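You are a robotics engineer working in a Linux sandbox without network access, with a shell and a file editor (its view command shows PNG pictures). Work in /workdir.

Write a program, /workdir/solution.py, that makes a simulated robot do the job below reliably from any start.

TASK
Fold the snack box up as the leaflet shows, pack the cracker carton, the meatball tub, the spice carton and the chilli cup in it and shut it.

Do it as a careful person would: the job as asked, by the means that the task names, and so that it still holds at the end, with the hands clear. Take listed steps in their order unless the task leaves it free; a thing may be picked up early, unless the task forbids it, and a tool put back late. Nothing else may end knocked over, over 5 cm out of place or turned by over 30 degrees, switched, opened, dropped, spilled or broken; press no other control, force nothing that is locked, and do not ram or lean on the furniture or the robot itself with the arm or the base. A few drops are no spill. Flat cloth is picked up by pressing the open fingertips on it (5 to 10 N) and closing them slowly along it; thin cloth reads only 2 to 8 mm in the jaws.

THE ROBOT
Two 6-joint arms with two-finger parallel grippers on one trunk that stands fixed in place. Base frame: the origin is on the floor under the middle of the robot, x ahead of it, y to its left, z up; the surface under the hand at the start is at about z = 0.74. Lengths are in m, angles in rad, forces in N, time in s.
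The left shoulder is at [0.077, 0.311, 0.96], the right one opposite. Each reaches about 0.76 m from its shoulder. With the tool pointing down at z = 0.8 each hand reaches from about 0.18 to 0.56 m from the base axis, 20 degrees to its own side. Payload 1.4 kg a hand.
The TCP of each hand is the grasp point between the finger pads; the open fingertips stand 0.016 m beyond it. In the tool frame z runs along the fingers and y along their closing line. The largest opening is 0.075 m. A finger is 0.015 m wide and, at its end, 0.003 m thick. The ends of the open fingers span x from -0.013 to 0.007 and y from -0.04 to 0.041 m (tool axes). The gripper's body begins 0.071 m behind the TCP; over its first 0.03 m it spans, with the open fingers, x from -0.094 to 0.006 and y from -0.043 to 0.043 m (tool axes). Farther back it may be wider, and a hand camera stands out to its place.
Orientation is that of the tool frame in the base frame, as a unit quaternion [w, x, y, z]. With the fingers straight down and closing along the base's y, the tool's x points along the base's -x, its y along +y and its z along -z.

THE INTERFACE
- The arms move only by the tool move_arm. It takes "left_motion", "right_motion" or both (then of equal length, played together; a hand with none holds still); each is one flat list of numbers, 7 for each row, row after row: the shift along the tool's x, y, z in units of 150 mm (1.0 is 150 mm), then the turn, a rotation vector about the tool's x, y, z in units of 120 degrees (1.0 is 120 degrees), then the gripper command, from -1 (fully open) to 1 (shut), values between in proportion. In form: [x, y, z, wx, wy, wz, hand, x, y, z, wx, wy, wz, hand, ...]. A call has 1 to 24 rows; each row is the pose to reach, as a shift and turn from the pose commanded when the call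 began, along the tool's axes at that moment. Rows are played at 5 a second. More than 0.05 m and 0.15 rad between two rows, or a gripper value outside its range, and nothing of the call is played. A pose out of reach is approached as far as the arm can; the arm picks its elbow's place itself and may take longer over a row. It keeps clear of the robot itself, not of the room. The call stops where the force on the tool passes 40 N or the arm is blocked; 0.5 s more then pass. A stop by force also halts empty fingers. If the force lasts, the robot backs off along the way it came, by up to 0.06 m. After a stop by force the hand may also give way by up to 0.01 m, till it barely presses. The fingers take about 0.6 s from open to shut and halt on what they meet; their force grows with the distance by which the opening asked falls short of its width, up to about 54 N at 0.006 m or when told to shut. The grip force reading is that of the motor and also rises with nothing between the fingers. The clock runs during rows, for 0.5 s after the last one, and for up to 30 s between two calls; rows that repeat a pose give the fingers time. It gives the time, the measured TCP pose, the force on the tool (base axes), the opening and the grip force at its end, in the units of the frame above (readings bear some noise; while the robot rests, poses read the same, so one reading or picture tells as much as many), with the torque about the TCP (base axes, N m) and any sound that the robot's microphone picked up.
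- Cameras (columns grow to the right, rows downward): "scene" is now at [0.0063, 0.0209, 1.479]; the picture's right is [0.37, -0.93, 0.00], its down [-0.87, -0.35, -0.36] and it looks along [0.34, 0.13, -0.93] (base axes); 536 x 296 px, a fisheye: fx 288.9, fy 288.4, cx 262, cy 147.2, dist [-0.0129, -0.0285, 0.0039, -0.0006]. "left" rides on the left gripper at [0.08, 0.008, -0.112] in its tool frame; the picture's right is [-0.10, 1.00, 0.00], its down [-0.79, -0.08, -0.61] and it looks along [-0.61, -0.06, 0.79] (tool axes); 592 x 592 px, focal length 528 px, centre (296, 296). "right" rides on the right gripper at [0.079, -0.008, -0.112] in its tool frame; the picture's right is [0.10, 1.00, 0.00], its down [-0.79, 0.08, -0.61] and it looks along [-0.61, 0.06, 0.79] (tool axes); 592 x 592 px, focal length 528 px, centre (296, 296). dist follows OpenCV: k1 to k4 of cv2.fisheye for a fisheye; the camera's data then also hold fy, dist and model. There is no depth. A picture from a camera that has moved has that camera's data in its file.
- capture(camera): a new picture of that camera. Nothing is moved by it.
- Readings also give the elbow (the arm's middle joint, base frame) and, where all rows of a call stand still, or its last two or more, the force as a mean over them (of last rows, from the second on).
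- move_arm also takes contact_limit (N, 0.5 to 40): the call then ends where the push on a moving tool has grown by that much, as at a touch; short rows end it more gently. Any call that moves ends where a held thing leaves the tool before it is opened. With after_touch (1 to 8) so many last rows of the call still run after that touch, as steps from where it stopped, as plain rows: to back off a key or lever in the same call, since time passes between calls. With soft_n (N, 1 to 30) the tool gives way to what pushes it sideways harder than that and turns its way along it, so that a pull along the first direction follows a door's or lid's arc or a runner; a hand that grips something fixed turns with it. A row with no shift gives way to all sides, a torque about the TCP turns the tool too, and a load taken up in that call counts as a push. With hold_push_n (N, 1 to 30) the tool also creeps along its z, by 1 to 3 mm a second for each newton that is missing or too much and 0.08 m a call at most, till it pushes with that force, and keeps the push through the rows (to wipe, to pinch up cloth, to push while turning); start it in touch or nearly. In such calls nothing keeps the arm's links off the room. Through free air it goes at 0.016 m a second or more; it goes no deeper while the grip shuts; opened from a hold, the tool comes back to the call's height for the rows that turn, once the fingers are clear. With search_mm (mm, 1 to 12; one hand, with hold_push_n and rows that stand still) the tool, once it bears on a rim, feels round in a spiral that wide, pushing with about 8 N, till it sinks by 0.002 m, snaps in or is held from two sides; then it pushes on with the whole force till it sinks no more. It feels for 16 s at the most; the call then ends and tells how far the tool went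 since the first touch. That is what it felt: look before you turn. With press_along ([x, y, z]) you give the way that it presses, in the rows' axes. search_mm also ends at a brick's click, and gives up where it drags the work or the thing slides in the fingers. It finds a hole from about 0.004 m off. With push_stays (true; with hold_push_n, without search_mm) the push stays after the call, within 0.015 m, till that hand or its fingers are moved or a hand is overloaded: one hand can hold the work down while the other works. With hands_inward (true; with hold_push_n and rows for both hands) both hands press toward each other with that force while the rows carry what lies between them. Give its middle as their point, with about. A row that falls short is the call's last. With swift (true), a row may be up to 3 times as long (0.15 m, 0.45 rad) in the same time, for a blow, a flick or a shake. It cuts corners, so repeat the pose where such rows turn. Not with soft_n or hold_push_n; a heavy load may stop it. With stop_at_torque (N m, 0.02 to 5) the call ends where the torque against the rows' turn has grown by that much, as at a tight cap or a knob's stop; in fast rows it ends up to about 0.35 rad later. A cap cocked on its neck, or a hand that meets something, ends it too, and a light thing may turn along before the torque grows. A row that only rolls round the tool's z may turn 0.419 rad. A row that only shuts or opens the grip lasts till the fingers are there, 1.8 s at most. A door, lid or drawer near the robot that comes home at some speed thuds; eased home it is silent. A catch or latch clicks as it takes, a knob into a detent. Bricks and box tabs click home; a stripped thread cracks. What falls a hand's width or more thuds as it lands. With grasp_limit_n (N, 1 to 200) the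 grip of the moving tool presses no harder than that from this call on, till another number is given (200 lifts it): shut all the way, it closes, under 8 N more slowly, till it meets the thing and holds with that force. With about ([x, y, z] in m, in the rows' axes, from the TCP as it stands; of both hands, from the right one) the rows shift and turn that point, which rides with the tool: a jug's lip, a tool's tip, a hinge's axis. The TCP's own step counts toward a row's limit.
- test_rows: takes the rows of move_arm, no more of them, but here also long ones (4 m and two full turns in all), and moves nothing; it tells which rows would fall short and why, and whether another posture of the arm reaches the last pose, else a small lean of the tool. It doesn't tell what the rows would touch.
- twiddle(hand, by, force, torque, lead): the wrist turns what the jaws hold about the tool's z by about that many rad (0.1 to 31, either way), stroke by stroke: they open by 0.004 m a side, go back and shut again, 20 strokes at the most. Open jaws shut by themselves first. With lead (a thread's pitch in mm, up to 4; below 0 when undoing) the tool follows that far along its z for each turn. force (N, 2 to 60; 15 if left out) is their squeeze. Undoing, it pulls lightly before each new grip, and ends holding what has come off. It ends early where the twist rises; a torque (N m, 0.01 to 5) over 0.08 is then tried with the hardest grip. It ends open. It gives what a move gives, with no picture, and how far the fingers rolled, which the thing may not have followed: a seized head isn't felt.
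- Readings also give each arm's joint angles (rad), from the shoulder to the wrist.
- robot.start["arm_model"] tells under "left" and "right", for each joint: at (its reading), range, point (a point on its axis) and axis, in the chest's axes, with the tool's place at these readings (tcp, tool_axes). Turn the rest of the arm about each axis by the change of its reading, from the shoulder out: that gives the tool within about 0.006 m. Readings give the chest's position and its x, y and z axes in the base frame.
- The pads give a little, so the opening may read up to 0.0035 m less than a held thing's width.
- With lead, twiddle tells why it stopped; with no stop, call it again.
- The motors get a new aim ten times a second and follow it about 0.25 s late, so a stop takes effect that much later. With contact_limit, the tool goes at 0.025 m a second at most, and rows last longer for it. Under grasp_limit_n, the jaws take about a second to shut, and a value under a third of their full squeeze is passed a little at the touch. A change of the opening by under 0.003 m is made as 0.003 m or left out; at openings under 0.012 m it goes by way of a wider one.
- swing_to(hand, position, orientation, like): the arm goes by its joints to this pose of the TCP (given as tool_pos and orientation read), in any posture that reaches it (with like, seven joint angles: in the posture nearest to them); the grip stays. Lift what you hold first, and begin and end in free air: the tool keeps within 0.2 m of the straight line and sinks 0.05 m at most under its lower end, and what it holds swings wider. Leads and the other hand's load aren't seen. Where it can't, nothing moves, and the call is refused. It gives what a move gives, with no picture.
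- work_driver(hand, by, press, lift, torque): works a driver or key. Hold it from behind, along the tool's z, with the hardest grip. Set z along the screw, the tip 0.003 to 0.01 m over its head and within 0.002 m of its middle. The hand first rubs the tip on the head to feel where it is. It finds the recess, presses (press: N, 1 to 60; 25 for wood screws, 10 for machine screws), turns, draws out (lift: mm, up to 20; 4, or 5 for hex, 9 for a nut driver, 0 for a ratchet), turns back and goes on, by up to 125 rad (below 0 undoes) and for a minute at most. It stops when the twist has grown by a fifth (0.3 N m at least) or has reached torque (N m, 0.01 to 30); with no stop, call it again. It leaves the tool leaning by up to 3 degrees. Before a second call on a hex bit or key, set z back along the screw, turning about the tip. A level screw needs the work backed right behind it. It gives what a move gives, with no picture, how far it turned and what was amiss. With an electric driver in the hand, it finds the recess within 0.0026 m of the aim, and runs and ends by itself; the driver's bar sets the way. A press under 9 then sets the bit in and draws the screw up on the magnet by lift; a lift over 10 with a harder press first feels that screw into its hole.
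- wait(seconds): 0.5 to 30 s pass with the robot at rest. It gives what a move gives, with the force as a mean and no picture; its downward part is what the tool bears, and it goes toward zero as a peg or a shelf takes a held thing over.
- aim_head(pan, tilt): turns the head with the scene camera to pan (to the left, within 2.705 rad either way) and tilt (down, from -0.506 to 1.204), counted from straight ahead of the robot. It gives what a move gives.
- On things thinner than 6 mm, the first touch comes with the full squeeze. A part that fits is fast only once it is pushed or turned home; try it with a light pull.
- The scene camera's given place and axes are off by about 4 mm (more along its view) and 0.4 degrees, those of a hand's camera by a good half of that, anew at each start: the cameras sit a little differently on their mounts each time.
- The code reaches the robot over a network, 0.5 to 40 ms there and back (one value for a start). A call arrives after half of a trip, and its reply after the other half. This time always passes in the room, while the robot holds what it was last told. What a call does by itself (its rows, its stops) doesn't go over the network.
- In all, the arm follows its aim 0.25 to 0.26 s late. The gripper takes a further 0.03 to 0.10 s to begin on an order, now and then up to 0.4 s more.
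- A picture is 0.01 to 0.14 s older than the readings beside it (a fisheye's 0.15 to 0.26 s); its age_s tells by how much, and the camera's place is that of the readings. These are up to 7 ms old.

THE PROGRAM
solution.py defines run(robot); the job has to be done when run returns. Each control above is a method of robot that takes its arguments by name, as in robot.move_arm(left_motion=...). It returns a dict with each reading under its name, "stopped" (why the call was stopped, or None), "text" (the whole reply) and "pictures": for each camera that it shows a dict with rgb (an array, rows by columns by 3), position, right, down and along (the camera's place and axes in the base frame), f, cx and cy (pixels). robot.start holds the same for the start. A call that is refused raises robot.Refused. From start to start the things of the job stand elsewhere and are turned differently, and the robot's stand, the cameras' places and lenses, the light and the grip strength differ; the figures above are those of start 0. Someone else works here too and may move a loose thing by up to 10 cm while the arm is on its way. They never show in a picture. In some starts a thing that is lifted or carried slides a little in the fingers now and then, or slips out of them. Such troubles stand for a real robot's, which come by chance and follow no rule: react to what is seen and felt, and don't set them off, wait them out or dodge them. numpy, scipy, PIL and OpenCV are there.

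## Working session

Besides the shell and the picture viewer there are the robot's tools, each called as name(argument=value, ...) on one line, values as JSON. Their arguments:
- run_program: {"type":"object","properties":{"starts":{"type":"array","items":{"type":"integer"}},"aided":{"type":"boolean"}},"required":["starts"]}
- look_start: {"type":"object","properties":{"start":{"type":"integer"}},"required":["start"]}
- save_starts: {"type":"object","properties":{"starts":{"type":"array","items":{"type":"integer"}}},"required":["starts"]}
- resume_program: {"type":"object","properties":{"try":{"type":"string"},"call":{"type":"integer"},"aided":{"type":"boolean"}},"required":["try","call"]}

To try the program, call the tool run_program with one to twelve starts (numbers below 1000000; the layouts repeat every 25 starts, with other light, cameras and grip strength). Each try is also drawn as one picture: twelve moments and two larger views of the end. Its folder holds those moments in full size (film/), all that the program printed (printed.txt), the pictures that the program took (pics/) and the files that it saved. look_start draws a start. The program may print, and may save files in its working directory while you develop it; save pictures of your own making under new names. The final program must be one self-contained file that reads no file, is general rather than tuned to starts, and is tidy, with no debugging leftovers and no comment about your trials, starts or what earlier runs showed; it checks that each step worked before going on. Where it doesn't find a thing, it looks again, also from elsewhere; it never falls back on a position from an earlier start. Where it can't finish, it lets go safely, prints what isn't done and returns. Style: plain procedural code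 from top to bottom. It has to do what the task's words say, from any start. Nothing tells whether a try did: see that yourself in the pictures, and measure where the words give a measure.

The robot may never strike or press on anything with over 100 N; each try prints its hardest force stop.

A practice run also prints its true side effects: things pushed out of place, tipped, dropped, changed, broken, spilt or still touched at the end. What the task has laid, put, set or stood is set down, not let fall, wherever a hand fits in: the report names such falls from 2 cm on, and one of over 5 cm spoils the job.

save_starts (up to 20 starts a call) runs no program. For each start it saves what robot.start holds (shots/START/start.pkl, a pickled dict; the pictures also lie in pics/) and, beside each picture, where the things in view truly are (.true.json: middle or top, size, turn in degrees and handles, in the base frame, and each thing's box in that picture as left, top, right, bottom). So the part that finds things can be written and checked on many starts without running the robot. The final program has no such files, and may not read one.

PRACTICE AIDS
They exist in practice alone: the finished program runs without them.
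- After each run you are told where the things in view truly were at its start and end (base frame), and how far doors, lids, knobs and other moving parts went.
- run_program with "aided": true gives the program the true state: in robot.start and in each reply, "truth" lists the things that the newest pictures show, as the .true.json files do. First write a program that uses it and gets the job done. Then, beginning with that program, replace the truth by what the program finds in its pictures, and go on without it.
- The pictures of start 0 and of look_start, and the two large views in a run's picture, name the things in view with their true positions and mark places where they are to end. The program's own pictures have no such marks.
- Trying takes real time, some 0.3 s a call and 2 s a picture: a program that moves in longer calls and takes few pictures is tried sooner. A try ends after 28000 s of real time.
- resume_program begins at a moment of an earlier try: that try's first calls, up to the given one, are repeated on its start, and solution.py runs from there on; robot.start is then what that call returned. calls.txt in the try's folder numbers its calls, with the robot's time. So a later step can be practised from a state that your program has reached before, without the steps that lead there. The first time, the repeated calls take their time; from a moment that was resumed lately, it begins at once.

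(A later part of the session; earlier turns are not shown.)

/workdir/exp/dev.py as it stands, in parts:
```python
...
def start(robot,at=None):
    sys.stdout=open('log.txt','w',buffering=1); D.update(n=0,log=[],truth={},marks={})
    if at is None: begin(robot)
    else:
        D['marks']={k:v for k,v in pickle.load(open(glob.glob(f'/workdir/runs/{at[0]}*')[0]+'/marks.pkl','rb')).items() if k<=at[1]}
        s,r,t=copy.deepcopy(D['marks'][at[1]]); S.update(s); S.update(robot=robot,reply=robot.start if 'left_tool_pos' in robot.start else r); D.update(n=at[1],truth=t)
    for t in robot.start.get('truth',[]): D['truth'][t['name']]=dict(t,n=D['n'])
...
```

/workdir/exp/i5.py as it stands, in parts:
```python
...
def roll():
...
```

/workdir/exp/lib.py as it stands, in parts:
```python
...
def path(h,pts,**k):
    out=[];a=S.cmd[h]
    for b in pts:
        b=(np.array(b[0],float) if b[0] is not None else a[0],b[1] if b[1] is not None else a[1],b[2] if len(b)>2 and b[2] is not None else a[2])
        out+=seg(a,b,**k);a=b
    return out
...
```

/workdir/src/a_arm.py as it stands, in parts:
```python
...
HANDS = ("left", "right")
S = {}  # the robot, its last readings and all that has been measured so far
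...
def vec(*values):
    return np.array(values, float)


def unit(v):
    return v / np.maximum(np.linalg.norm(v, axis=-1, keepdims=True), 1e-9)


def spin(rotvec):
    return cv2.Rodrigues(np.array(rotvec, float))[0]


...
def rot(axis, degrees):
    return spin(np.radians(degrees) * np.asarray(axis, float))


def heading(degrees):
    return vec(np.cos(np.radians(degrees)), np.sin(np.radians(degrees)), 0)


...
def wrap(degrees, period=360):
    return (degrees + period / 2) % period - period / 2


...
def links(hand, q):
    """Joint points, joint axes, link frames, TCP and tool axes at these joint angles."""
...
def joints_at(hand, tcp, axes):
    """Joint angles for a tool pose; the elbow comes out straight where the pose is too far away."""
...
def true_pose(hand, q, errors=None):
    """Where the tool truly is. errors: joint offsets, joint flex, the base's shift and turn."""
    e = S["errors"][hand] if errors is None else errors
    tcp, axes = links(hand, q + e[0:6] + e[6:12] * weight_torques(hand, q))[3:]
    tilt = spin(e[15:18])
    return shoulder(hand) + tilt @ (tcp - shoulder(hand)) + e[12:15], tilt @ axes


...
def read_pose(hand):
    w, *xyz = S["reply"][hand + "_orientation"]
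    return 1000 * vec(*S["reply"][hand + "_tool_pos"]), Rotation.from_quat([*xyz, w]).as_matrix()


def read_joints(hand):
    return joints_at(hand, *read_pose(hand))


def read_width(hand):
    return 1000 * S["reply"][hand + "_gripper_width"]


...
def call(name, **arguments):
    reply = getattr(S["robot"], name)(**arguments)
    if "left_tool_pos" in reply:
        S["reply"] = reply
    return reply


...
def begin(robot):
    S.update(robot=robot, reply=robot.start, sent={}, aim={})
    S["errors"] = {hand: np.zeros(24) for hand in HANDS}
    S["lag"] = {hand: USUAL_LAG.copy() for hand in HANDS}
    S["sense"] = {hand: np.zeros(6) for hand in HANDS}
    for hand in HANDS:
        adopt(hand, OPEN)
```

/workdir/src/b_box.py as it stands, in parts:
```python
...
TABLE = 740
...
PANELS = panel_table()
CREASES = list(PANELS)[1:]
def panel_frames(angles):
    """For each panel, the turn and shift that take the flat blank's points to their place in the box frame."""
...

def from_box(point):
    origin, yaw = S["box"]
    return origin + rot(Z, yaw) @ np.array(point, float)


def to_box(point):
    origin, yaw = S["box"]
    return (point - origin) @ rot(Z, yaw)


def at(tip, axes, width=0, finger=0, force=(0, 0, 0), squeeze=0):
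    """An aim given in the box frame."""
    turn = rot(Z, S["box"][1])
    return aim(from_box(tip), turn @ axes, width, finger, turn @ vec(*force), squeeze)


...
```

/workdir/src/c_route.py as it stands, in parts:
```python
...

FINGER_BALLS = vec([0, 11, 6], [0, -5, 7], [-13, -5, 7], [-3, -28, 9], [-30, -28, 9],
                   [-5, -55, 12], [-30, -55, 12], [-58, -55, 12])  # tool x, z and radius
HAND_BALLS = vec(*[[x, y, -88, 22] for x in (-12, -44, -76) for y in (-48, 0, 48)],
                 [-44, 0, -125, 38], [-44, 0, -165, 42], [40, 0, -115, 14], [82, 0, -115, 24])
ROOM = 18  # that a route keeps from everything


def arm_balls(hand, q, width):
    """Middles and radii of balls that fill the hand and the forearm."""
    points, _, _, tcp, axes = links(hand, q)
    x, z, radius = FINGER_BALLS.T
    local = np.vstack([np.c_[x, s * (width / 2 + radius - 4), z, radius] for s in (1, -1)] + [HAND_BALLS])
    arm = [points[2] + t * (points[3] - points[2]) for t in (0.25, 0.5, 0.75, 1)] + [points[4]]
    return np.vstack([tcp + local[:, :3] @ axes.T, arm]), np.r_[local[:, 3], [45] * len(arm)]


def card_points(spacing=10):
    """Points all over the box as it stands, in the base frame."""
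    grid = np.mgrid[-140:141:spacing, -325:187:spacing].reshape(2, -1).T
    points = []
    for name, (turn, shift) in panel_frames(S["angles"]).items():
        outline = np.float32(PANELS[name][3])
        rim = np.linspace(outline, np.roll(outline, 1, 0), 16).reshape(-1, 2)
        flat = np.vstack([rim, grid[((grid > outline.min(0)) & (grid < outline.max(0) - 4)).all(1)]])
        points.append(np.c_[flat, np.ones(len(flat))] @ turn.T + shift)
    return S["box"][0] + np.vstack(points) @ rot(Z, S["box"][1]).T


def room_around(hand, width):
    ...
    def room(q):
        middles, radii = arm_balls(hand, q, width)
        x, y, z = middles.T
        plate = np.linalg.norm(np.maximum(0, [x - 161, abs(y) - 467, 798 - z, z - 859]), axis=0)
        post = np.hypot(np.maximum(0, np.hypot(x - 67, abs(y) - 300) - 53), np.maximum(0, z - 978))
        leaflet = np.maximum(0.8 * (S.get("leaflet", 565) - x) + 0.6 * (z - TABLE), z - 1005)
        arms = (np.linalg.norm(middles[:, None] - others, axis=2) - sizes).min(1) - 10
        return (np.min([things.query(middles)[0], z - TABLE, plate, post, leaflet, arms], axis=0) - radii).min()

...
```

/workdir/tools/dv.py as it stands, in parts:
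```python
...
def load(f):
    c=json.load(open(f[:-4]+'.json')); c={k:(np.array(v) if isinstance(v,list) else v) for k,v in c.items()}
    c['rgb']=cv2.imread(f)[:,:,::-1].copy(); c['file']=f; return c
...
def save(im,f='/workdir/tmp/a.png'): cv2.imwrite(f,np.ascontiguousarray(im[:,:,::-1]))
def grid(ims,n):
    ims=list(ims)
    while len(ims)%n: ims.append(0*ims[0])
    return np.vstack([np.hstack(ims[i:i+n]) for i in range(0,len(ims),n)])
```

View /workdir/tmp/a.png

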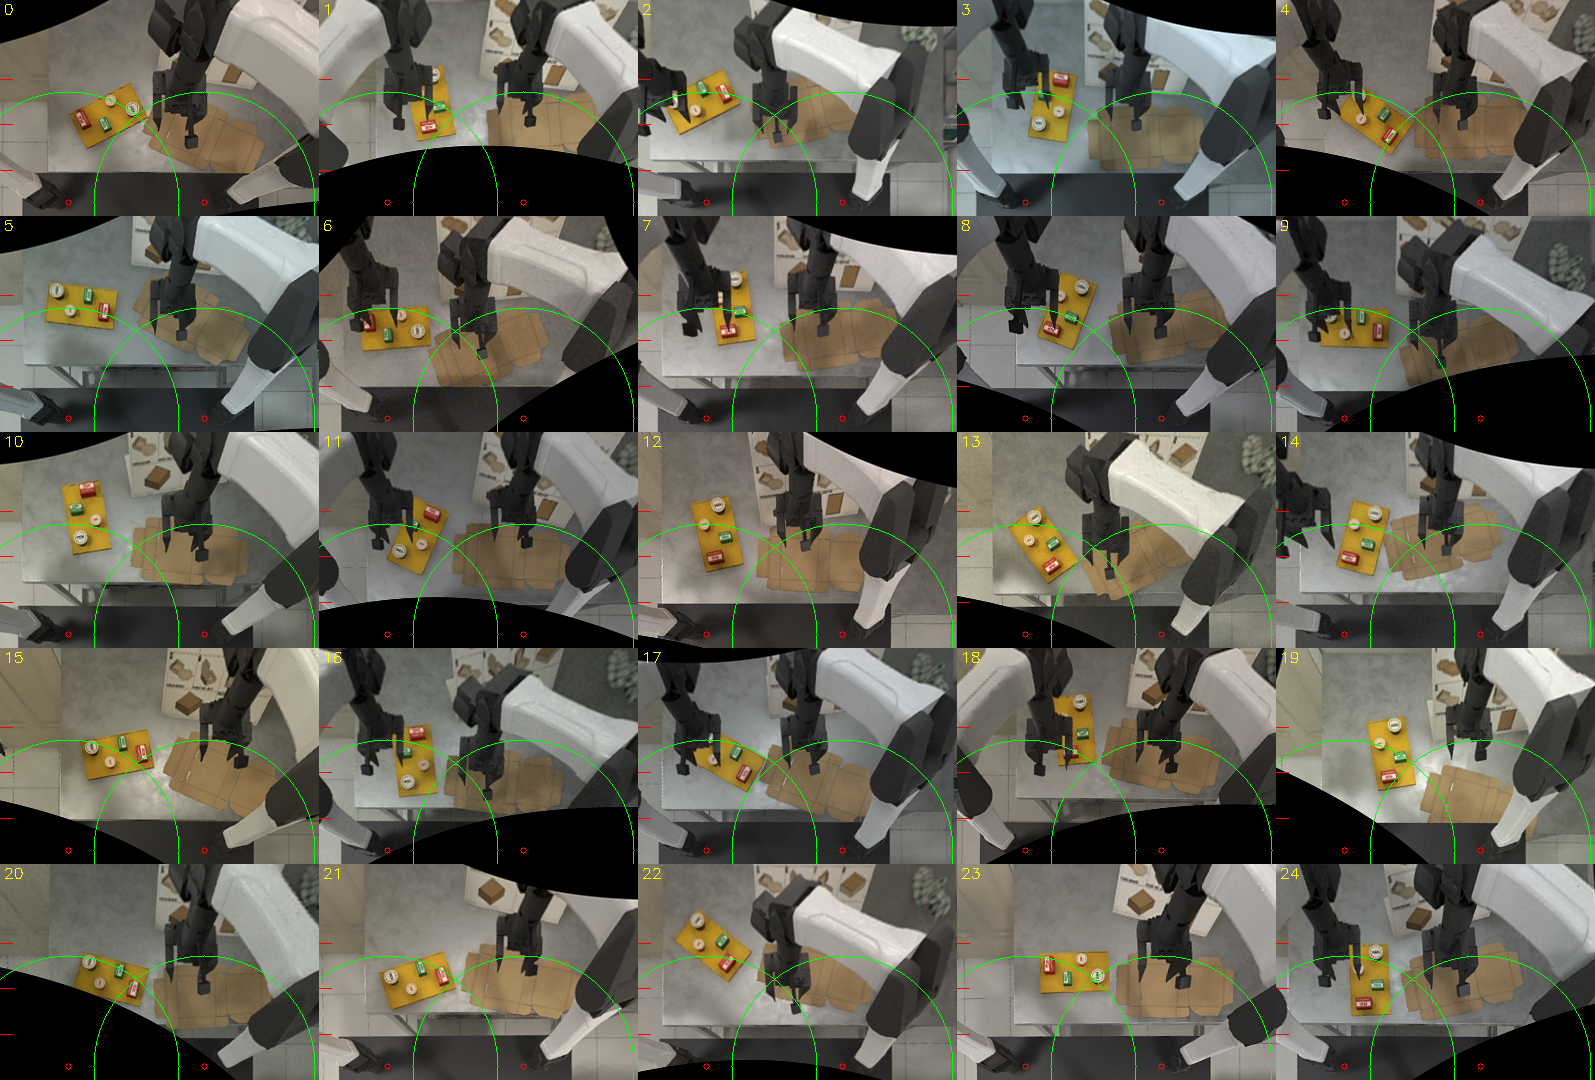

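```bash
cd /workdir; python3 - <<'E'
import pickle,numpy as np
np.set_printoptions(precision=4,suppress=True,linewidth=200)
e=pickle.load(open('tmp/err4.pkl','rb'))
for h in e:
    print(h); print(np.array(e[h]).reshape(4,6))
s=pickle.load(open('shots/3/start.pkl','rb')); print([k for k in s]); print({k:(type(v),v if k!='rgb' else v.dtype) for k,v in s['pictures']['scene'].items()}); print(s['right_orientation'],s['right_tool_pos'])
E
grep -l "slide(" exp/*.py; cat runs/028_start4/solution.py | head -30; cat runs/028_start4/log.txt | cut -c1-150 | head -20; ls runs/08[0-6]*/pics | head -30
```

```text
right
[[-0.003   0.0063 -0.0037  0.0509 -0.0156  0.0105]
 [ 0.     -0.0001  0.0029  0.007   0.0222 -0.0007]
 [15.19   -2.2535 -1.9013 -0.0016 -0.0085 -0.0013]
 [-1.352   0.3177  2.6935 -0.0005  0.0028  0.0004]]
left
[[-0.0111  0.0097 -0.0153  0.0421 -0.0539  0.0067]
 [ 0.      0.0005  0.001   0.0117  0.0085 -0.0164]
 [ 7.4511  2.8231 -1.4559  0.0064 -0.0078  0.0049]
 [-1.1242  0.6802 -0.5744 -0.0002 -0.0034 -0.0002]]
['stopped', 'text', 'time_s', 'left_tool_pos', 'left_orientation', 'left_wrist_force', 'left_ft_torque', 'left_gripper_width', 'left_grasp_force', 'left_joint angles', 'left_elbow', 'right_tool_pos', 'right_orientation', 'right_wrist_force', 'right_ft_torque', 'right_gripper_width', 'right_grasp_force', 'right_joint angles', 'right_elbow', 'chest position', 'chest axes', 'head pan, tilt', 'pictures', 'arm_model']
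{'position': (<class 'numpy.ndarray'>, array([ 0.0082, -0.0155,  1.479 ])), 'right': (<class 'numpy.ndarray'>, array([-0.2745, -0.9616,  0.    ])), 'down': (<class 'numpy.ndarray'>, array([-0.8962,  0.2558, -0.3624])), 'along': (<class 'numpy.ndarray'>, array([ 0.3484, -0.0995, -0.932 ])), 'f': (<class 'float'>, 288.9), 'cx': (<class 'float'>, 262.0), 'cy': (<class 'float'>, 147.2), 'fy': (<class 'float'>, 288.4), 'dist': (<class 'numpy.ndarray'>, array([-0.0129, -0.0285,  0.0039, -0.0006])), 'model': (<class 'str'>, 'fisheye'), 'age_s': (<class 'float'>, 0.175), 'rgb': (<class 'numpy.ndarray'>, dtype('uint8'))}
[-0.001, -0.001, 1.0, 0.004] [0.316, -0.1043, 0.9543]
exp/f2.py
exp/g1.py
import sys; sys.path.insert(0,'/workdir/exp')
from dev import *
def stroke(h,name,along,s=15,amax=40,Fd=20,N=15,sq=8,inc=(8,16,24,32,40)):
    parent,crease,out,outline=PANELS[name]; out=vec(*out,0); az=bearing(out); th=S['angles'][name]
    L=(np.array(outline)@out[:2]).max(); hinge=vec(*crease,0)@out
    if name=='inner wall': L=183.5; hinge=WALL_Y; th+=S['angles']['wall top']
    L-=hinge
    pt=lambda u,z:out*(hinge+u)+np.cross(Z,out)*along+z*Z
    roll=max((0,180),key=lambda r:min(spare(h,at(pt(-s,2),lean(az,-a,r),64,-1 if r==0 else 1)) for a in(0,amax))); f=-1 if roll==0 else 1
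    R=lambda a:lean(az,-a,roll); w=s+L*np.cos(np.radians(th))
    move(h,[at(pt(w-s+9,20),R(-6),w+2,-f)],grasp_limit_n=N)
    move(h,[at(pt(w-s+9,-1),R(-6),w+2,-f),at(pt(w-s+9,0),R(-6),w+2,-f,(0,0,-3)),at(pt(w-s,0),R(-6),w+2,-f,-3*Z-2*out)],step=5); rep(h,'edge',-f)
    u=to_box(read_tip(h,-f))@out-hinge-(w+2)
    move(h,[at(pt(u,2),R(-1.8),w+2,f,(0,0,-4)),at(pt(u,2),R(-4),w+2,f,(0,0,-Fd))]); rep(h,'in',f)
    move(h,[at(pt(u+1,2),R(-4),w,f,(0,0,-Fd),sq)],rest=2); rep(h,'shut',f)
    w=read_width(h); a0=-4
    for a in inc:
        move(h,[at(pt(u+1,2),R(a),w-3*a/40,f,(0,0,-Fd),sq)],turn=5); rep(h,a,f)
        if S['reply'][h+'_grasp_force']<4: break
    t=to_box(read_tip(h,f))*[1,1,0]
    move(h,[at(t+2*Z,R(a),w+3,f,(0,0,-6)),at(t+2*Z,R(a),w+8,f),at(t+25*Z,R(a),w+8,f)],step=15); rep(h,'rest',f); truth()
def run(robot):
    start(robot,('027',17)); h='right'
    try:
        truth('scene')
        move(h,[at([0,-200,40],lean(180,5,-90),0)]); press(h,(0,-200),lean(180,5,-90),7)
        swing('left',at([0,110,60],lean(110,35,-90))); press('left',(0,110),lean(110,35,-90),7)
        for o,y in(((390,-225),15),((390,-240),0)):
            slide(HANDS,vec(*o,740),y); rep('left'); rep(h)
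        lift_off('left'); lift_off(h); swing('left',PARK['left']); truth('scene'); print(angles()); mark('placed')
25  l tip [  6.8 110.2   4.5] F [-3.3  0.4 -5.8] w 0.0 33.2 |  box 389 -223 1 y6 t0
25  r tip [ -24.8 -193.7    0.8] F [ 4.  -0.  -6.8] w 0.0 40.4 |  box 389 -223 1 y6 t0
26  l tip [ -5.7 116.7   3.4] F [  4.5  -4.2 -11.8] w 0.0 33.5 |  box 387 -235 1 y0 t0
26  r tip [ -14.1 -194.4    2.4] F [-2.7 -0.5 -6.6] w 0.0 39.5 |  box 387 -235 1 y0 t0
 box 386 -235 1 y0 t0
MARK 30 placed t=42
far side
33 edge r tip [142.1   1.9  -0.9] F [-2.4 -0.1 -1.7] w 66.3 1.5 |  box 386 -235 1 y0 t0
34 in r tip [78.5  0.9 -1. ] F [ -0.5   0.1 -19.5] w 65.5 0.0 |  box 386 -235 1 y0 t0
35 shut r tip [85.2  2.3 -1.4] F [ -0.4  -0.2 -17.3] w 56.3 0.1 |  box 386 -235 0 y0 t0
36 8 r tip [82.6  3.3 -0.9] F [ -0.5  -0.2 -17.5] w 54.8 14.1 | Sf=14 box 386 -235 0 y0 t0
37 16 r tip [80.7  2.7 -1.2] F [ -1.3  -0.2 -15.9] w 54.1 10.9 | Sf=23 box 386 -235 0 y0 t0
38 24 r tip [79.3  3.5 -2.4] F [ -2.6   0.  -13.9] w 45.7 0.1 | Sf=10 box 384 -235 0 y0 t0
39 rest r tip [79.1  0.8 24.6] F [-1.1  0.6  2.9] w 64.3 0.1 | Sf=10 box 382 -235 1 y0 t0
41 edge r tip [141.7   2.4  -1. ] F [-2.4 -0.2 -1.7] w 64.6 1.3 | Sf=10 box 382 -235 1 y0 t0
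42 in r tip [79.8  1.7 -0.9] F [ -0.4  -0.  -19.7] w 64.0 0.0 | Sf=10 box 382 -235 1 y0 t0
43 shut r tip [86.2  1.2 -1.5] F [ -0.3  -0.3 -17.7] w 54.6 0.1 | Sf=10 box 383 -235 0 y0 t0
44 8 r tip [86.6  3.5 -0.8] F [ -0.7  -0.2 -16.8] w 48.0 6.0 | Sf=23 box 381 -235 0 y1 t0
45 16 r tip [86.   4.1 -1.1] F [ -1.1  -0.2 -15.9] w 46.0 4.9 | Sf=30 box 380 -235 0 y1 t0
46 24 r tip [83.1  3.8 -2.2] F [ -2.9   0.1 -13.2] w 45.7 3.8 | Sf=38 box 380 -235 0 y1 t0
runs/080_start4/pics:
463_scene.json
463_scene.png
467_right.json
467_right.png
480_right.json
480_right.png
481_scene.json
481_scene.png
486_scene.json
486_scene.png
499_right.json
499_right.png
500_scene.json
500_scene.png
513_right.json
513_right.png
525_right.json
525_right.png
526_scene.json
526_scene.png

runs/081_start4/pics:
483_scene.json
483_scene.png
488_scene.json
488_scene.png
508_right.json
508_right.png
509_scene.json
```

```bash
cd /workdir; mkdir -p old; cp -r src exp old/; python3 - <<'E'
import re
p='src/b_box.py'; s=open(p).read()
s=s.replace('''def from_box(point):
    origin, yaw = S["box"]
    return origin + rot(Z, yaw) @ np.array(point, float)


def to_box(point):
    origin, yaw = S["box"]
    return (point - origin) @ rot(Z, yaw)
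''','''def from_box(points):
    x, y, yaw = S["box"]
    return vec(x, y, TABLE) + np.array(points, float) @ rot(Z, yaw).T


def to_box(points):
    x, y, yaw = S["box"]
    return (points - vec(x, y, TABLE)) @ rot(Z, yaw)
''').replace('turn = rot(Z, S["box"][1])','turn = rot(Z, S["box"][2])')
open(p,'w').write(s)
p='src/c_route.py'; s=open(p).read()
s=s.replace('return S["box"][0] + np.vstack(points) @ rot(Z, S["box"][1]).T','return from_box(np.vstack(points))')
open(p,'w').write(s)
E
cat > src/d_see.py <<'E'


# ------------------------------------------------------------------ cameras


def picture_pose(picture):
    axes = Rotation.from_matrix(np.c_[picture["right"], picture["down"], picture["along"]]).as_matrix()
    return 1000 * vec(*picture["position"]), axes


def view_of(camera, picture):
    """A picture with its colours balanced, and with where the arms were when it was taken."""
    rgb = cv2.GaussianBlur(picture["rgb"].astype(np.float32), (0, 0), 0.6 if camera == "scene" else 0.8)
    coarse = cv2.blur(rgb, (7, 7))[::7, ::7].reshape(-1, 3) + 1
    cast = np.log(coarse[coarse[:, 1] > 40] / coarse[coarse[:, 1] > 40, 1:2])
    warmth = cast[:, 0] - cast[:, 2]
    rgb /= np.exp(np.median(cast[warmth < np.percentile(warmth, 5) + 0.15], axis=0)).astype(np.float32)
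    place, axes = picture_pose(picture)
    view = {"camera": camera, "picture": picture, "rgb": rgb, "warm": rgb[..., 0] - rgb[..., 2], "place": place,
            "axes": axes, "nudge": np.zeros(6)}
    joints = {hand: read_joints(hand) for hand in HANDS}
    if camera in HANDS:
        offset, turn = S["mount"][camera]
        view["q"] = joints[camera] = joints_at(camera, place - axes @ turn.T @ offset, axes @ turn.T)
    view["arms"] = {hand: (joints[hand], read_width(hand)) for hand in HANDS}
    return view


def snap(camera):
    return view_of(camera, call("capture", camera=camera)["pictures"][camera])


def camera_pose(view):
    place, axes = view["place"], view["axes"]
    if "q" in view:
        tcp, tool = true_pose(view["camera"], view["q"])
        offset, turn = S["mount"][view["camera"]]
        place, axes = tcp + tool @ offset, tool @ turn
    slip = S["errors"][view["camera"]][18:24] + view["nudge"]
    return place + axes @ slip[:3], axes @ spin(slip[3:])


def project(view, points):
    """Pixel places of points of the base frame."""
    (place, axes), lens = camera_pose(view), view["picture"]
    ray = (points - place) @ axes
    flat = ray[..., :2] / np.maximum(ray[..., 2:], 1)
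    if "dist" in lens:
        angle = np.arctan(np.linalg.norm(flat, axis=-1, keepdims=True))
        flat = unit(flat) * angle * np.polyval([*lens["dist"][::-1], 1], angle**2)
    return flat * [lens["f"], lens.get("fy", lens["f"])] + [lens["cx"] - 0.5, lens["cy"] - 0.5]


def sample(image, pixels):
    pixels = np.float32(pixels)
    return cv2.remap(image, pixels[..., 0], pixels[..., 1], cv2.INTER_LINEAR)


def clear_of_arms(view):
    """The picture's pixels that show no arm."""
    (place, axes), f = camera_pose(view), view["picture"]["f"]
    clear = np.ones(view["warm"].shape, np.uint8)
    for hand, (q, width) in view["arms"].items():
        middles, radii = arm_balls(hand, q, width, true=True)
        for part in BALL_GROUPS:
            seen = part[((middles[part] - place) @ axes[:, 2] > radii[part] + 10)]
            rims = middles[seen, None] + radii[seen, None, None] * (CIRCLE @ axes.T)
            if len(seen):
                cv2.fillConvexPoly(clear, cv2.convexHull(np.int32(project(view, rims).reshape(-1, 2).clip(-5000, 5000))), 0)
    return cv2.erode(clear, np.ones((int(f / 50),) * 2), borderValue=0)


def top_view(view, image, height=0):
    """The image as it lies on a level plane at this height over the table; rows go with x and columns with y."""
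    return sample(image, project(view, TOP_GRID + (TABLE + height) * Z))


def in_top_view(points):
    return (points[..., :2] - TOP_GRID[0, 0, :2]) / TOP_STEP


CIRCLE = vec(*[heading(degrees) for degrees in range(0, 360, 30)])
TOP_STEP = 3
TOP_GRID = np.moveaxis(np.mgrid[0:960:TOP_STEP, -840:660:TOP_STEP, 0:1], 0, -1)[:, :, 0].astype(float)


# ------------------------------------------------------------------ seeing the box

SLOTS = [[(s * 32, 72), (s * 68.6, 72), (s * 68.6, 76.5), (s * 32, 76.5)][::s] for s in (1, -1)]
MAP_ORIGIN = vec(-150, -335)


def blank_map():
    """The flat blank in half millimetres: each panel's number, or -1."""
    chart = np.full((1060, 600), -1, np.int8)
    for number, outline in [*enumerate(panel[3] for panel in PANELS.values()), *[(-1, slot) for slot in SLOTS]]:
        cv2.fillPoly(chart, [np.int32(32 * (vec(*outline) - MAP_ORIGIN))], number, shift=4)
    return chart


def panel_at(points):
    column, row = np.moveaxis(np.int32(np.clip(2 * (points[..., :2] - MAP_ORIGIN) + 0.5, 0, [599, 1059])), -1, 0)
    return BLANK[row, column]


def rim_points():
    """Points along the panels' outlines: their panel, place, outward direction and whether the edge is a cut one."""
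    rows = []
    for number, outline in [*enumerate(panel[3] for panel in PANELS.values()), *[(0, slot) for slot in SLOTS]]:
        for a, b in zip(vec(*outline), np.roll(outline, -1, 0)):
            length, (x, y) = np.linalg.norm(b - a), unit(b - a)
            for t in np.linspace(2, length - 2, int(length / 4)) * (length >= 8):
                rows.append([number, *(a + t * vec(x, y)), 0, -y, x, 0])
    numbers, places, outward = np.int32(rows)[:, 0], vec(*rows)[:, 1:4], vec(*rows)[:, 4:]
    return numbers, places, outward, panel_at(places + 1.5 * outward) < 0


BLANK = blank_map()
RIM_PANEL, RIM, RIM_OUT, RIM_CUT = rim_points()


def placed_panels():
    """Turns and shifts that take the flat blank's points into the base frame, by panel number."""
    turns, shifts = zip(*panel_frames(S["angles"]).values())
    return rot(Z, S["box"][2]) @ np.array(turns), from_box(shifts)


def placed(panels, numbers, points):
    return np.einsum("nij,nj->ni", panels[0][numbers], points) + panels[1][numbers]


def first_hit(panels, eye, points):
    """The panel that the line of sight through each point meets first (or -1), and how far beyond the point."""
    turns, shifts = panels
    start = np.einsum("pi,pij->pj", eye - shifts, turns)[:, None]
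    rays = unit(points - eye) @ turns
    far = (1 + np.sign(start[..., 2] - 1) - start[..., 2]) / (rays[..., 2] + 1e-9)
    far[(far < 0) | (panel_at(start + far[..., None] * rays) != np.arange(len(turns))[:, None])] = np.inf
    return np.where(np.isinf(far.min(0)), -1, far.argmin(0)), far.min(0) - np.linalg.norm(points - eye, axis=1)


def card_edges(view):
    """The rim points at which this view should show card beside a dark cut or beside no card."""
    panels, eye = placed_panels(), camera_pose(view)[0]
    turns = panels[0][RIM_PANEL]
    local = np.einsum("ni,nij->nj", eye - panels[1][RIM_PANEL], turns) - RIM
    flat = RIM + 2 * Z * (local[:, 2:] > 1)
    points, out = placed(panels, RIM_PANEL, flat), np.einsum("nij,nj->ni", turns, RIM_OUT)
    pixels = project(view, points)
    along = unit(project(view, points + np.cross(out, turns[:, :, 2])) - pixels)
    normals = along[:, ::-1] * [1, -1]
    scale = ((project(view, points + out) - pixels) * normals).sum(1)
    thick = abs(((project(view, points + 2 * turns[:, :, 2]) - pixels) * normals).sum(1))
    inward = out * (2.5 / np.maximum(abs(scale), 0.01))[:, None]
    inner, (outer, beyond) = first_hit(panels, eye, points - inward)[0], first_hit(panels, eye, points + inward)
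    dark = RIM_CUT & ((local * RIM_OUT).sum(1) > 0) & (thick > 1.5) & (first_hit(panels, eye, points)[1] > -2)
    keep = (inner == RIM_PANEL) & ((outer < 0) | dark) & (sample(view["clear"], pixels[None])[0] > 0)
    return RIM_PANEL[keep], flat[keep], pixels[keep], (normals * np.sign(scale)[:, None])[keep]


def find_steps(image, pixels, normals, reach):
    """Where, within reach along each normal, the image falls most steeply, and whether it falls enough."""
    if not len(pixels):
        return pixels, np.zeros(0, bool)
    offsets = np.arange(-reach - 2, reach + 2.1, 0.5)
    spots = pixels[:, None] + offsets[:, None] * normals[:, None]
    profile = sum(sample(image, spots + aside * normals[:, None, ::-1] * [1, -1]) for aside in (-1.5, 0, 1.5)) / 3
    fall = profile[:, 1:-5] - profile[:, 5:-1]
    peaks = (fall[:, 1:-1] >= fall[:, :-2]) & (fall[:, 1:-1] > fall[:, 2:])
    worth = peaks * np.minimum(fall[:, 1:-1], 0.7 * fall.max(1, keepdims=True)) / (1 + (offsets[4:-4] / reach)**2)
    rows, best = np.arange(len(pixels)), worth.argmax(1)
    before, peak, after = (fall[rows, best + i] for i in range(3))
    offset = offsets[4:-4][best] + 0.25 * np.clip((before - after) / np.minimum(before - 2 * peak + after, -1e-3), -2, 2)
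    return pixels + offset[:, None] * normals, peaks[rows, best] & (peak > np.maximum(5, 0.22 * profile[rows, best + 1]))


def match_card(view, reach):
    """Pair the box's expected edges with those in the picture; returns what tells how far they lie apart."""
    numbers, flat, pixels, normals = card_edges(view)
    spots, found = find_steps(view["warm"], pixels, normals, max(1.5, reach * (0.4 if view["camera"] == "scene" else 1)))
    view["support"] = numbers, found
    numbers, flat, spots, normals = numbers[found], flat[found], spots[found], normals[found]
    return lambda: ((project(view, placed(placed_panels(), numbers, flat)) - spots) * normals).sum(1)


def adjust(views, knobs, reaches, match=match_card, leeway=(0.8, 0.002)):
    """Turn the knobs (holder, key, expected value, spread) till the model's edges lie on those of the views.

    Each view's camera may also be off by itself, by about the leeway in mm and rad.
    """
    shared = len(knobs)
    knobs = knobs + [(view["nudge"], i, 0, leeway[i // 3]) for view in views for i in range(6)]
    for reach in reaches:
        misfits = [match(view, reach) for view in views]
        for _ in range(2):
            weight, pull = np.eye(len(knobs)), vec(*[(usual - holder[key]) / spread for holder, key, usual, spread in knobs])
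            for number, misfit in enumerate(misfits):
                own, now, slopes = np.r_[:shared, shared + 6 * number + np.arange(6)], misfit(), []
                for holder, key, _, spread in (knobs[i] for i in own):
                    holder[key] += spread / 1000
                    slopes.append(1000 * (misfit() - now))
                    holder[key] -= spread / 1000
                trusted = np.array(slopes) / (1 + (4 * now / reach)**2) / (reach / 2)**2
                weight[np.ix_(own, own)] += trusted @ np.array(slopes).T
                pull[own] -= trusted @ now
            for (holder, key, _, spread), change in zip(knobs, np.linalg.solve(weight, pull)):
                holder[key] += spread * change


def card_mask(view):
    red, green, blue = np.moveaxis(view["rgb"] + 3, -1, 0)
    return (red > 1.25 * blue) & (red < 2.6 * blue) & (green > 0.66 * red) & (green > 1.08 * blue) & (red > 35)


def search_box(view, yaws, within=1000):
    """The place and yaw at which the box, folded as it is, covers the card in this view best, and how well."""
    evidence = top_view(view, view["clear"] * np.where(card_mask(view), 1, -1).astype(np.float32))
    evidence, eye, was = np.pad(evidence, 125), camera_pose(view)[0], S["box"]
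    allowed, results = np.linalg.norm(TOP_GRID[..., :2] - was[:2], axis=-1) < within, []
    for yaw in yaws:
        S["box"] = vec(*was[:2], yaw)
        panels, shape = placed_panels(), np.zeros((251, 251), np.float32)
        for number, (_, _, _, outline) in enumerate(PANELS.values()):
            corners = placed(panels, [number] * len(outline), np.c_[outline, np.ones(len(outline))])
            shadow = eye + (corners - eye) * (TABLE - eye[2]) / (corners[:, 2:] - eye[2])
            cv2.fillPoly(shape, [np.int32(16 * ((shadow[:, 1::-1] - was[1::-1]) / TOP_STEP + 125))], 1, shift=4)
        cover = np.where(allowed, cv2.matchTemplate(evidence, shape, cv2.TM_CCORR), -np.inf)
        results.append((cover.max(), cover.max() / shape.sum(), *TOP_GRID[np.unravel_index(cover.argmax(), cover.shape)][:2], yaw))
    S["box"] = was
    return vec(*max(results)[2:]), max(results)[1]
E
python3 - <<'E'
p='/workdir/src/c_route.py'; s=open(p).read()
a=s.index('FINGER_BALLS'); b=s.index('def card_points')
s=s[:a]+'''FINGER_BALLS = vec([0, 11, 6], [0, -5, 7], [-13, -5, 7], [-3, -28, 9], [-30, -28, 9],
                   [-5, -55, 12], [-30, -55, 12], [-58, -55, 12])  # tool x, z and radius
HAND_BALLS = vec(*[[x, y, -88, 22] for x in (-12, -44, -76) for y in (-48, 0, 48)],
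                 [-44, 0, -125, 38], [-44, 0, -165, 42], [40, 0, -115, 14], [82, 0, -115, 24])
BALL_GROUPS = [np.arange(*span) for span in ((0, 8), (8, 16), (16, 27), (27, 29), (29, 31), (30, 35), (34, 36))]
ROOM = 18  # that a route keeps from everything


def arm_balls(hand, q, width, true=False):
    """Middles and radii of balls that fill the fingers, the hand, its camera and the arm."""
    points, _, _, tcp, axes = links(hand, q)
    if true:
        tcp, axes = true_pose(hand, q)
    x, z, radius = FINGER_BALLS.T
    local = np.vstack([np.c_[x, s * (width / 2 + radius - 4), z, radius] for s in (1, -1)] + [HAND_BALLS])
    arm = [points[4], *np.linspace(points[3], points[2], 5), points[1]]
    return np.vstack([tcp + local[:, :3] @ axes.T, arm]), np.r_[local[:, 3], [45] * len(arm)]


'''+s[b:]
s=s.replace('''        middles, radii = arm_balls(hand, q, width)
''','''        middles, radii = (part[:-1] for part in arm_balls(hand, q, width))
''')
open(p,'w').write(s)
p='/workdir/src/d_see.py'; s=open(p).read()
s=s.replace('''    view["arms"] = {hand: (joints[hand], read_width(hand)) for hand in HANDS}
    return view''','''    view["clear"] = clear_of_arms(view, joints)
    return view''').replace('def clear_of_arms(view):','def clear_of_arms(view, joints):').replace('''    for hand, (q, width) in view["arms"].items():
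        middles, radii = arm_balls(hand, q, width, true=True)''','''    for hand, q in joints.items():
        middles, radii = arm_balls(hand, q, read_width(hand), true=True)''')
open(p,'w').write(s)
p='/workdir/src/a_arm.py'; s=open(p).read()
s=s.replace('''    S["errors"] = {hand: np.zeros(24) for hand in HANDS}''','''    S["errors"] = {camera: np.zeros(24) for camera in (*HANDS, "scene")}
    S["mount"] = {}
    for hand in HANDS:
        (place, axes), (tcp, tool) = picture_pose(robot.start["pictures"][hand]), read_pose(hand)
        S["mount"][hand] = (place - tcp) @ tool, tool.T @ axes''')
open(p,'w').write(s)
E
rm src/d_fold.py; mkdir -p exp2; cat > tools/off.py <<'E'
"offline helpers"
import sys,glob,pickle,json,os,time
sys.path[:0]=['/workdir/tools']
for _f in sorted(glob.glob('/workdir/src/*.py')): exec(compile(open(_f).read(),_f,'exec'),globals())
from dv import load,grid,save
np.set_printoptions(precision=1,suppress=True,linewidth=200)
class Fake:
    class Refused(Exception): pass
    def __init__(s,st): s.start=st
    def __getattr__(s,a): return lambda **k:{}
def shot(n):
    st=pickle.load(open(f'/workdir/shots/{n}/start.pkl','rb')); S.clear(); begin(Fake(st)); T={}
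    for f in glob.glob(f'/workdir/shots/{n}/pics/*.true.json'):
        for x in json.load(open(f))['things']: T[x['name']]=x
    return st,T
def tbox(T): b=T['snack box']; return vec(b['centre'][0]*1000,b['centre'][1]*1000,wrap(b['yaw']-180))
def draw(view,reach=3,size=500,crop=None):
    im=np.clip(view['rgb']*(0.6+0.4*view['clear'][...,None]),0,255); im=(255*(im/255)**0.7).astype(np.uint8)
    n,f,p,nn=card_edges(view); sp,ok=find_steps(view['warm'],p,nn,reach if view['camera']!='scene' else 1.5)
    o=np.zeros(2); w=592
    if view['camera']=='scene':
        w=crop or 220; o=np.clip(project(view,from_box([0,-60,0]))-w/2,0,[536-w,296-w]).astype(int); im=im[o[1]:o[1]+w,o[0]:o[0]+w]
    k=size/w; im=cv2.resize(im,(size,size),interpolation=cv2.INTER_CUBIC if k>1 else cv2.INTER_AREA)
    for q,g in zip(p,ok): cv2.circle(im,tuple(np.int32(16*((q-o+.5)*k-.5))),16,(0,255,0) if g else (255,0,0),-1,cv2.LINE_AA,4)
    return im
E
cat > tmp/t1.py <<'E'
import sys; sys.path.insert(0,'/workdir/tools')
from off import *
ims=[]
for n in range(25):
    st,T=shot(n); S['angles']={c:0. for c in CREASES}; S['box']=vec(400,-200,0); t=time.time()
    v=view_of('scene',st['pictures']['scene']); b,c=search_box(v,range(-180,180,3)); S['box']=b.copy()
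    adjust([v],[(S['box'],i,b[i],10) for i in range(3)],(8,4,3)); match_card(v,3)
    print(n,b-tbox(T) if 'snack box' in T else b,'%.2f'%c,S['box']-tbox(T) if 'snack box' in T else '', '%.2f'%v['support'][1].mean(),'%.1fs'%(time.time()-t),S['mount']['right'][0],st['pictures']['right']['f'])
    if n in(0,3,9): ims+=[draw(v,size=520),draw(view_of('right',st['pictures']['right']),size=520)]
save(grid(ims[::2]+ims[1::2],3))
E
python3 tmp/t1.py
```

```text
0 [  1. -14.  -1.] 0.60 [-2.1 -9.9  0.3] 0.90 1.6s [  79.2   -6.9 -112.2] 528.4
1 [-3. -3.  1.] 0.43 [0.5 1.7 0. ] 0.89 1.6s [  78.7   -7.7 -112.4] 528.4
2 [4. 0. 0.] 0.15 [0.9 1.5 0. ] 0.97 1.7s [  79.9   -7.2 -112.3] 528.4
3 [0. 1. 0.] 0.76 [-0.2  3.2 -0.1] 0.95 1.6s [  78.7   -7.3 -112. ] 528.4
4 [ 4. -5.  0.] 0.51 [ 1.5 -3.9  0.3] 0.96 1.4s [  79.2   -6.6 -111.9] 528.4
5 [ 7.  0. -1.] 0.40 [ 3.   1.9 -0.1] 0.99 1.6s [  79.7   -6.9 -112.5] 528.4
6 [ 7. -3.  1.] 0.61 [ 4.2 -2.3  0.4] 0.88 1.5s [  80.2   -8.4 -112.2] 528.4
7 [ 3. -3.  0.] 0.54 [ 2.1 -1.4 -0.4] 0.93 1.5s [  79.5   -7.2 -112.1] 528.4
8 [ 1. -8. -1.] 0.36 [-0.2 -5.4 -0. ] 0.94 1.7s [  79.1   -8.2 -112. ] 528.4
9 [-8.  2.  0.] 0.42 [-5.6  5.6  0.2] 0.93 1.5s [  79.6   -6.8 -112. ] 528.4
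10 [-6.  2. -1.] 0.74 [-8.1  5.7 -0.7] 0.99 1.5s [  79.1   -7.1 -112.2] 528.4
11 [ 7. -8. -2.] 0.79 [ 4.9 -4.  -0.5] 0.97 1.6s [  78.8   -8.1 -112.1] 528.4
12 [ 9. -1.  0.] 0.70 [ 5.5 -0.7 -0. ] 0.97 1.5s [  79.1   -7.  -112. ] 528.4
13 [-3.  0.  1.] 0.33 [-4.4  1.2  0.4] 0.98 1.5s [  78.5   -7.5 -112. ] 528.4
14 [ 1. -1.  1.] 0.49 [ 0.6  1.2 -0.4] 0.93 1.7s [  80.4   -8.2 -112.3] 528.4
15 [  1. -11.  -1.] 0.63 [-1.4 -8.4 -0.1] 0.99 1.6s [  80.    -7.4 -112. ] 528.4
16 [ 2. -4.  1.] 0.45 [ 0.5 -2.8  0.2] 0.97 1.6s [  80.1   -7.3 -112.2] 528.4
17 [-6.  3. -1.] 0.74 [-3.7  2.6 -0.3] 0.93 1.5s [  78.6   -7.6 -112.2] 528.4
18 [-7. -3.  1.] 0.61 [-7.2 -2.3  0.2] 0.97 1.6s [  79.    -7.6 -112.1] 528.4
19 [-9.  3.  1.] 0.48 [-8.5  6.1  0.3] 0.75 1.5s [  78.5   -7.6 -112.3] 528.4
20 [ -2. -10.   0.] 0.54 [-2.3 -7.  -0.2] 0.97 1.5s [  79.3   -6.6 -112.1] 528.4
21 [ 6.  2. -1.] 0.74 [ 5.1  3.2 -0.1] 0.97 1.6s [  80.2   -7.4 -112. ] 528.4
22 [-2.  0.  1.] 0.12 [-2.  -0.9  0.2] 0.99 1.5s [  79.    -8.8 -112.4] 528.4
23 [5. 3. 1.] 0.63 [ 4.1  4.3 -0.3] 0.96 1.4s [  79.7   -8.4 -112.1] 528.4
24 [ 6. -8.  0.] 0.45 [ 1.8 -5.6 -0.2] 0.94 1.6s [  80.7   -8.4 -112.1] 528.4
```

View /workdir/tmp/a.png

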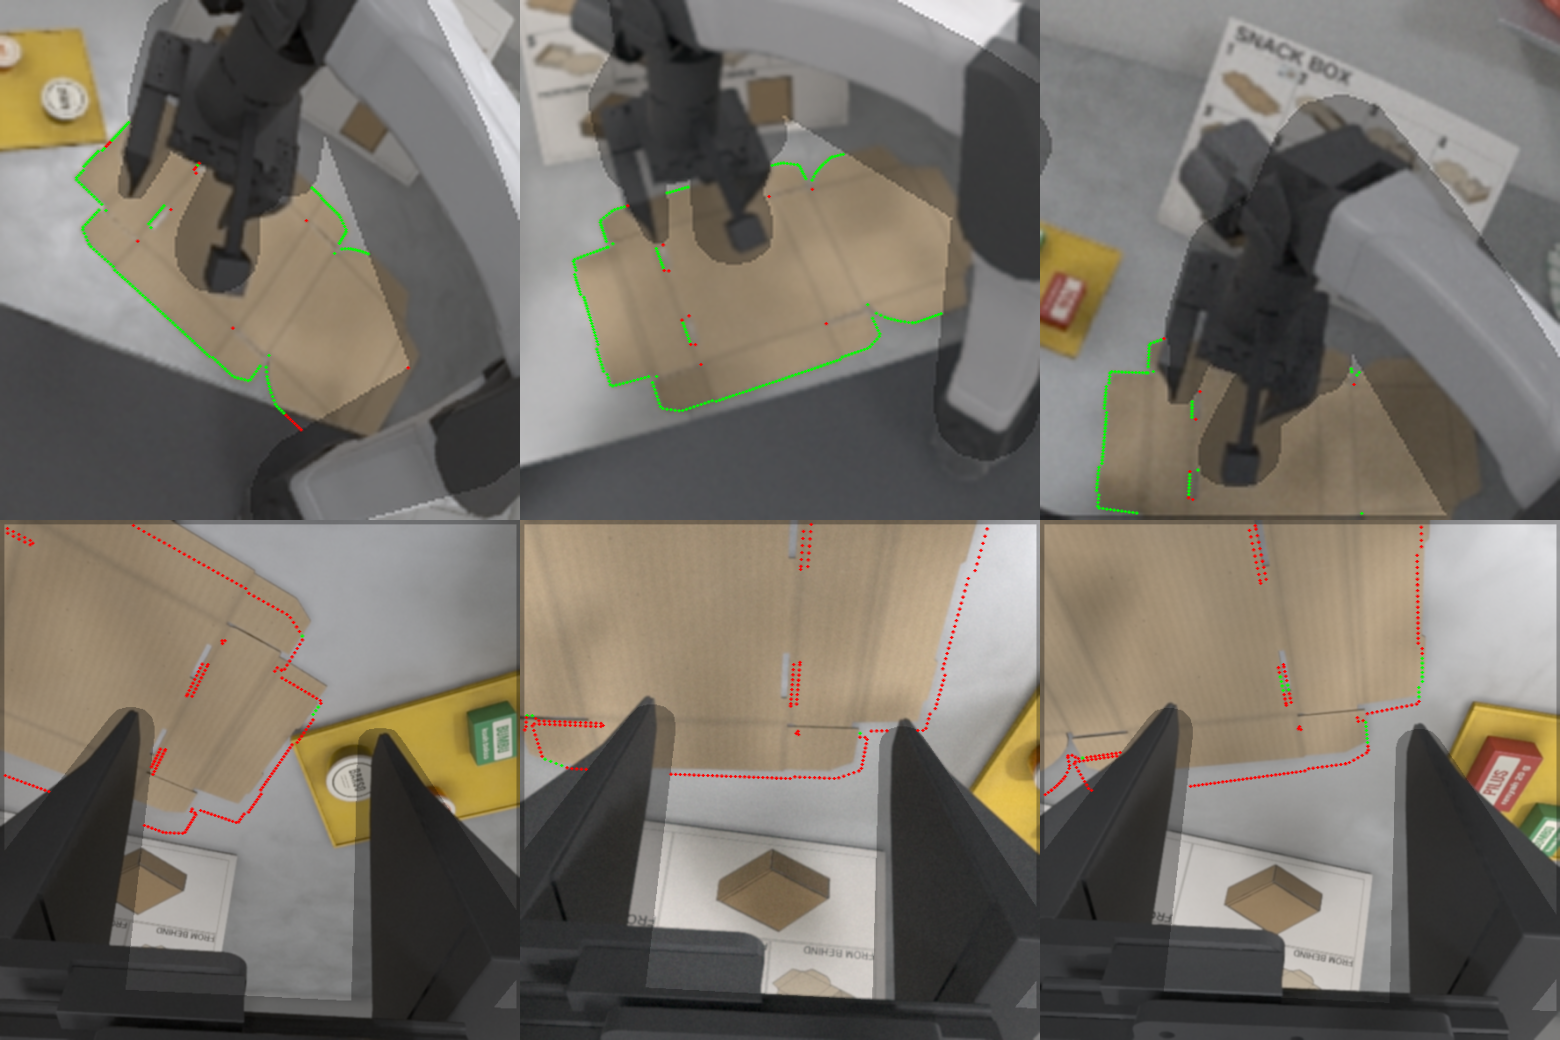

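```bash
cd /workdir; cat tools/guard.py; python3 -c "
import sys; sys.path.insert(0,'tools')
import guard as G, numpy as np
np.set_printoptions(precision=0,suppress=True,linewidth=150); print(G.X)"
```

```text
import numpy as np,pickle
from kin import *
X=pickle.load(open('/workdir/tmp/guard.pkl','rb'))
LK=np.array([2]*9+[1,1,1,0]);FS=np.array([1,-1,1,-1]+[0]*9)
def segd(a,b,c,d):
    u=b-a;v=d-c;r=a-c;A=(u*u).sum(-1)+1e-12;E=(v*v).sum(-1)+1e-12;B=(u*v).sum(-1);C=(u*r).sum(-1);F=(v*r).sum(-1)
    s=np.clip((B*F-C*E)/np.maximum(A*E-B*B,1e-14),0,1);t=np.clip((B*s+F)/E,0,1);s=np.clip((B*t-C)/A,0,1)
    return np.linalg.norm(r+u*s[...,None]-v*t[...,None],axis=-1)
def caps(h,p,R,g):
    q=ik(h,p,R); P,A,p2,R2,F=chain(h,q); M=np.diag([1,1 if h=='left' else -1,1.])
    T=np.array([np.c_[F[2][0]@M,F[2][1]+F[2][0]@PT[3]],np.c_[F[3][0]@M,F[3][1]+F[3][0]@PT[4]],np.c_[R@M,p]])[LK]
    E=X[:,:6].reshape(-1,2,3)/1000+np.array([0,1,0])*FS[:,None,None]*g/2
    return (np.einsum('kij,kej->kei',T[...,:3],E)+T[:,None,:,3])*1000
def armgap(L,R):
    a=caps('left',*L)[:,None];b=caps('right',*R)[None]
    return (segd(a[...,0,:],a[...,1,:],b[...,0,:],b[...,1,:])-X[:,6][:,None]-X[:,6][None]).min()
def bodygap(h,p,R,g):
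    E=caps(h,p,R,g)[:-1];t=np.linspace(0,1,8)[:,None];P=E[:,None,0]*(1-t)+E[:,None,1]*t
    d=np.stack([P[...,0]-161,abs(P[...,1])-467,np.maximum(798-P[...,2],P[...,2]-859)],-1)
    a=np.linalg.norm(np.maximum(d,0),axis=-1)+np.minimum(d.max(-1),0)
    b=np.maximum(np.hypot(P[...,0]-67,abs(P[...,1])-300)-53,np.maximum(P[...,2]-978,880-P[...,2]))
    return (np.minimum(a,b)-X[:-1,6][:,None]).min()
[[  12.    7.   47.  -24.    1.  -60.    0.]
 [  10.   -5.   16.  -42.  -34.  -72.    1.]
 [  -0.    4.   -7. -105.   21.  -58.    1.]
 [   3.   11.    8. -101.  -28.  -59.    1.]
 [   1.  -67.  -66.  -35.   78.  -87.    1.]
 [ -83.  -51.  -88.  -89.   51.  -80.    1.]
 [ -36.  -16. -127.  -57.   13. -128.    1.]
 [  95.   -2. -129.   79.    9.  -94.    5.]
 [ -14.  -22. -104.   99.   27. -135.    2.]
 [   3.   -3.  -16.    8.   -6.   78.   24.]
 [ -65.   -2.    6.  -61.    5.   -9.   47.]
 [ -25.   32.   38.  -21.   -5.   74.   26.]
 [-238.  -92.  -26.  -24.  -40.  -35.  -17.]]
```

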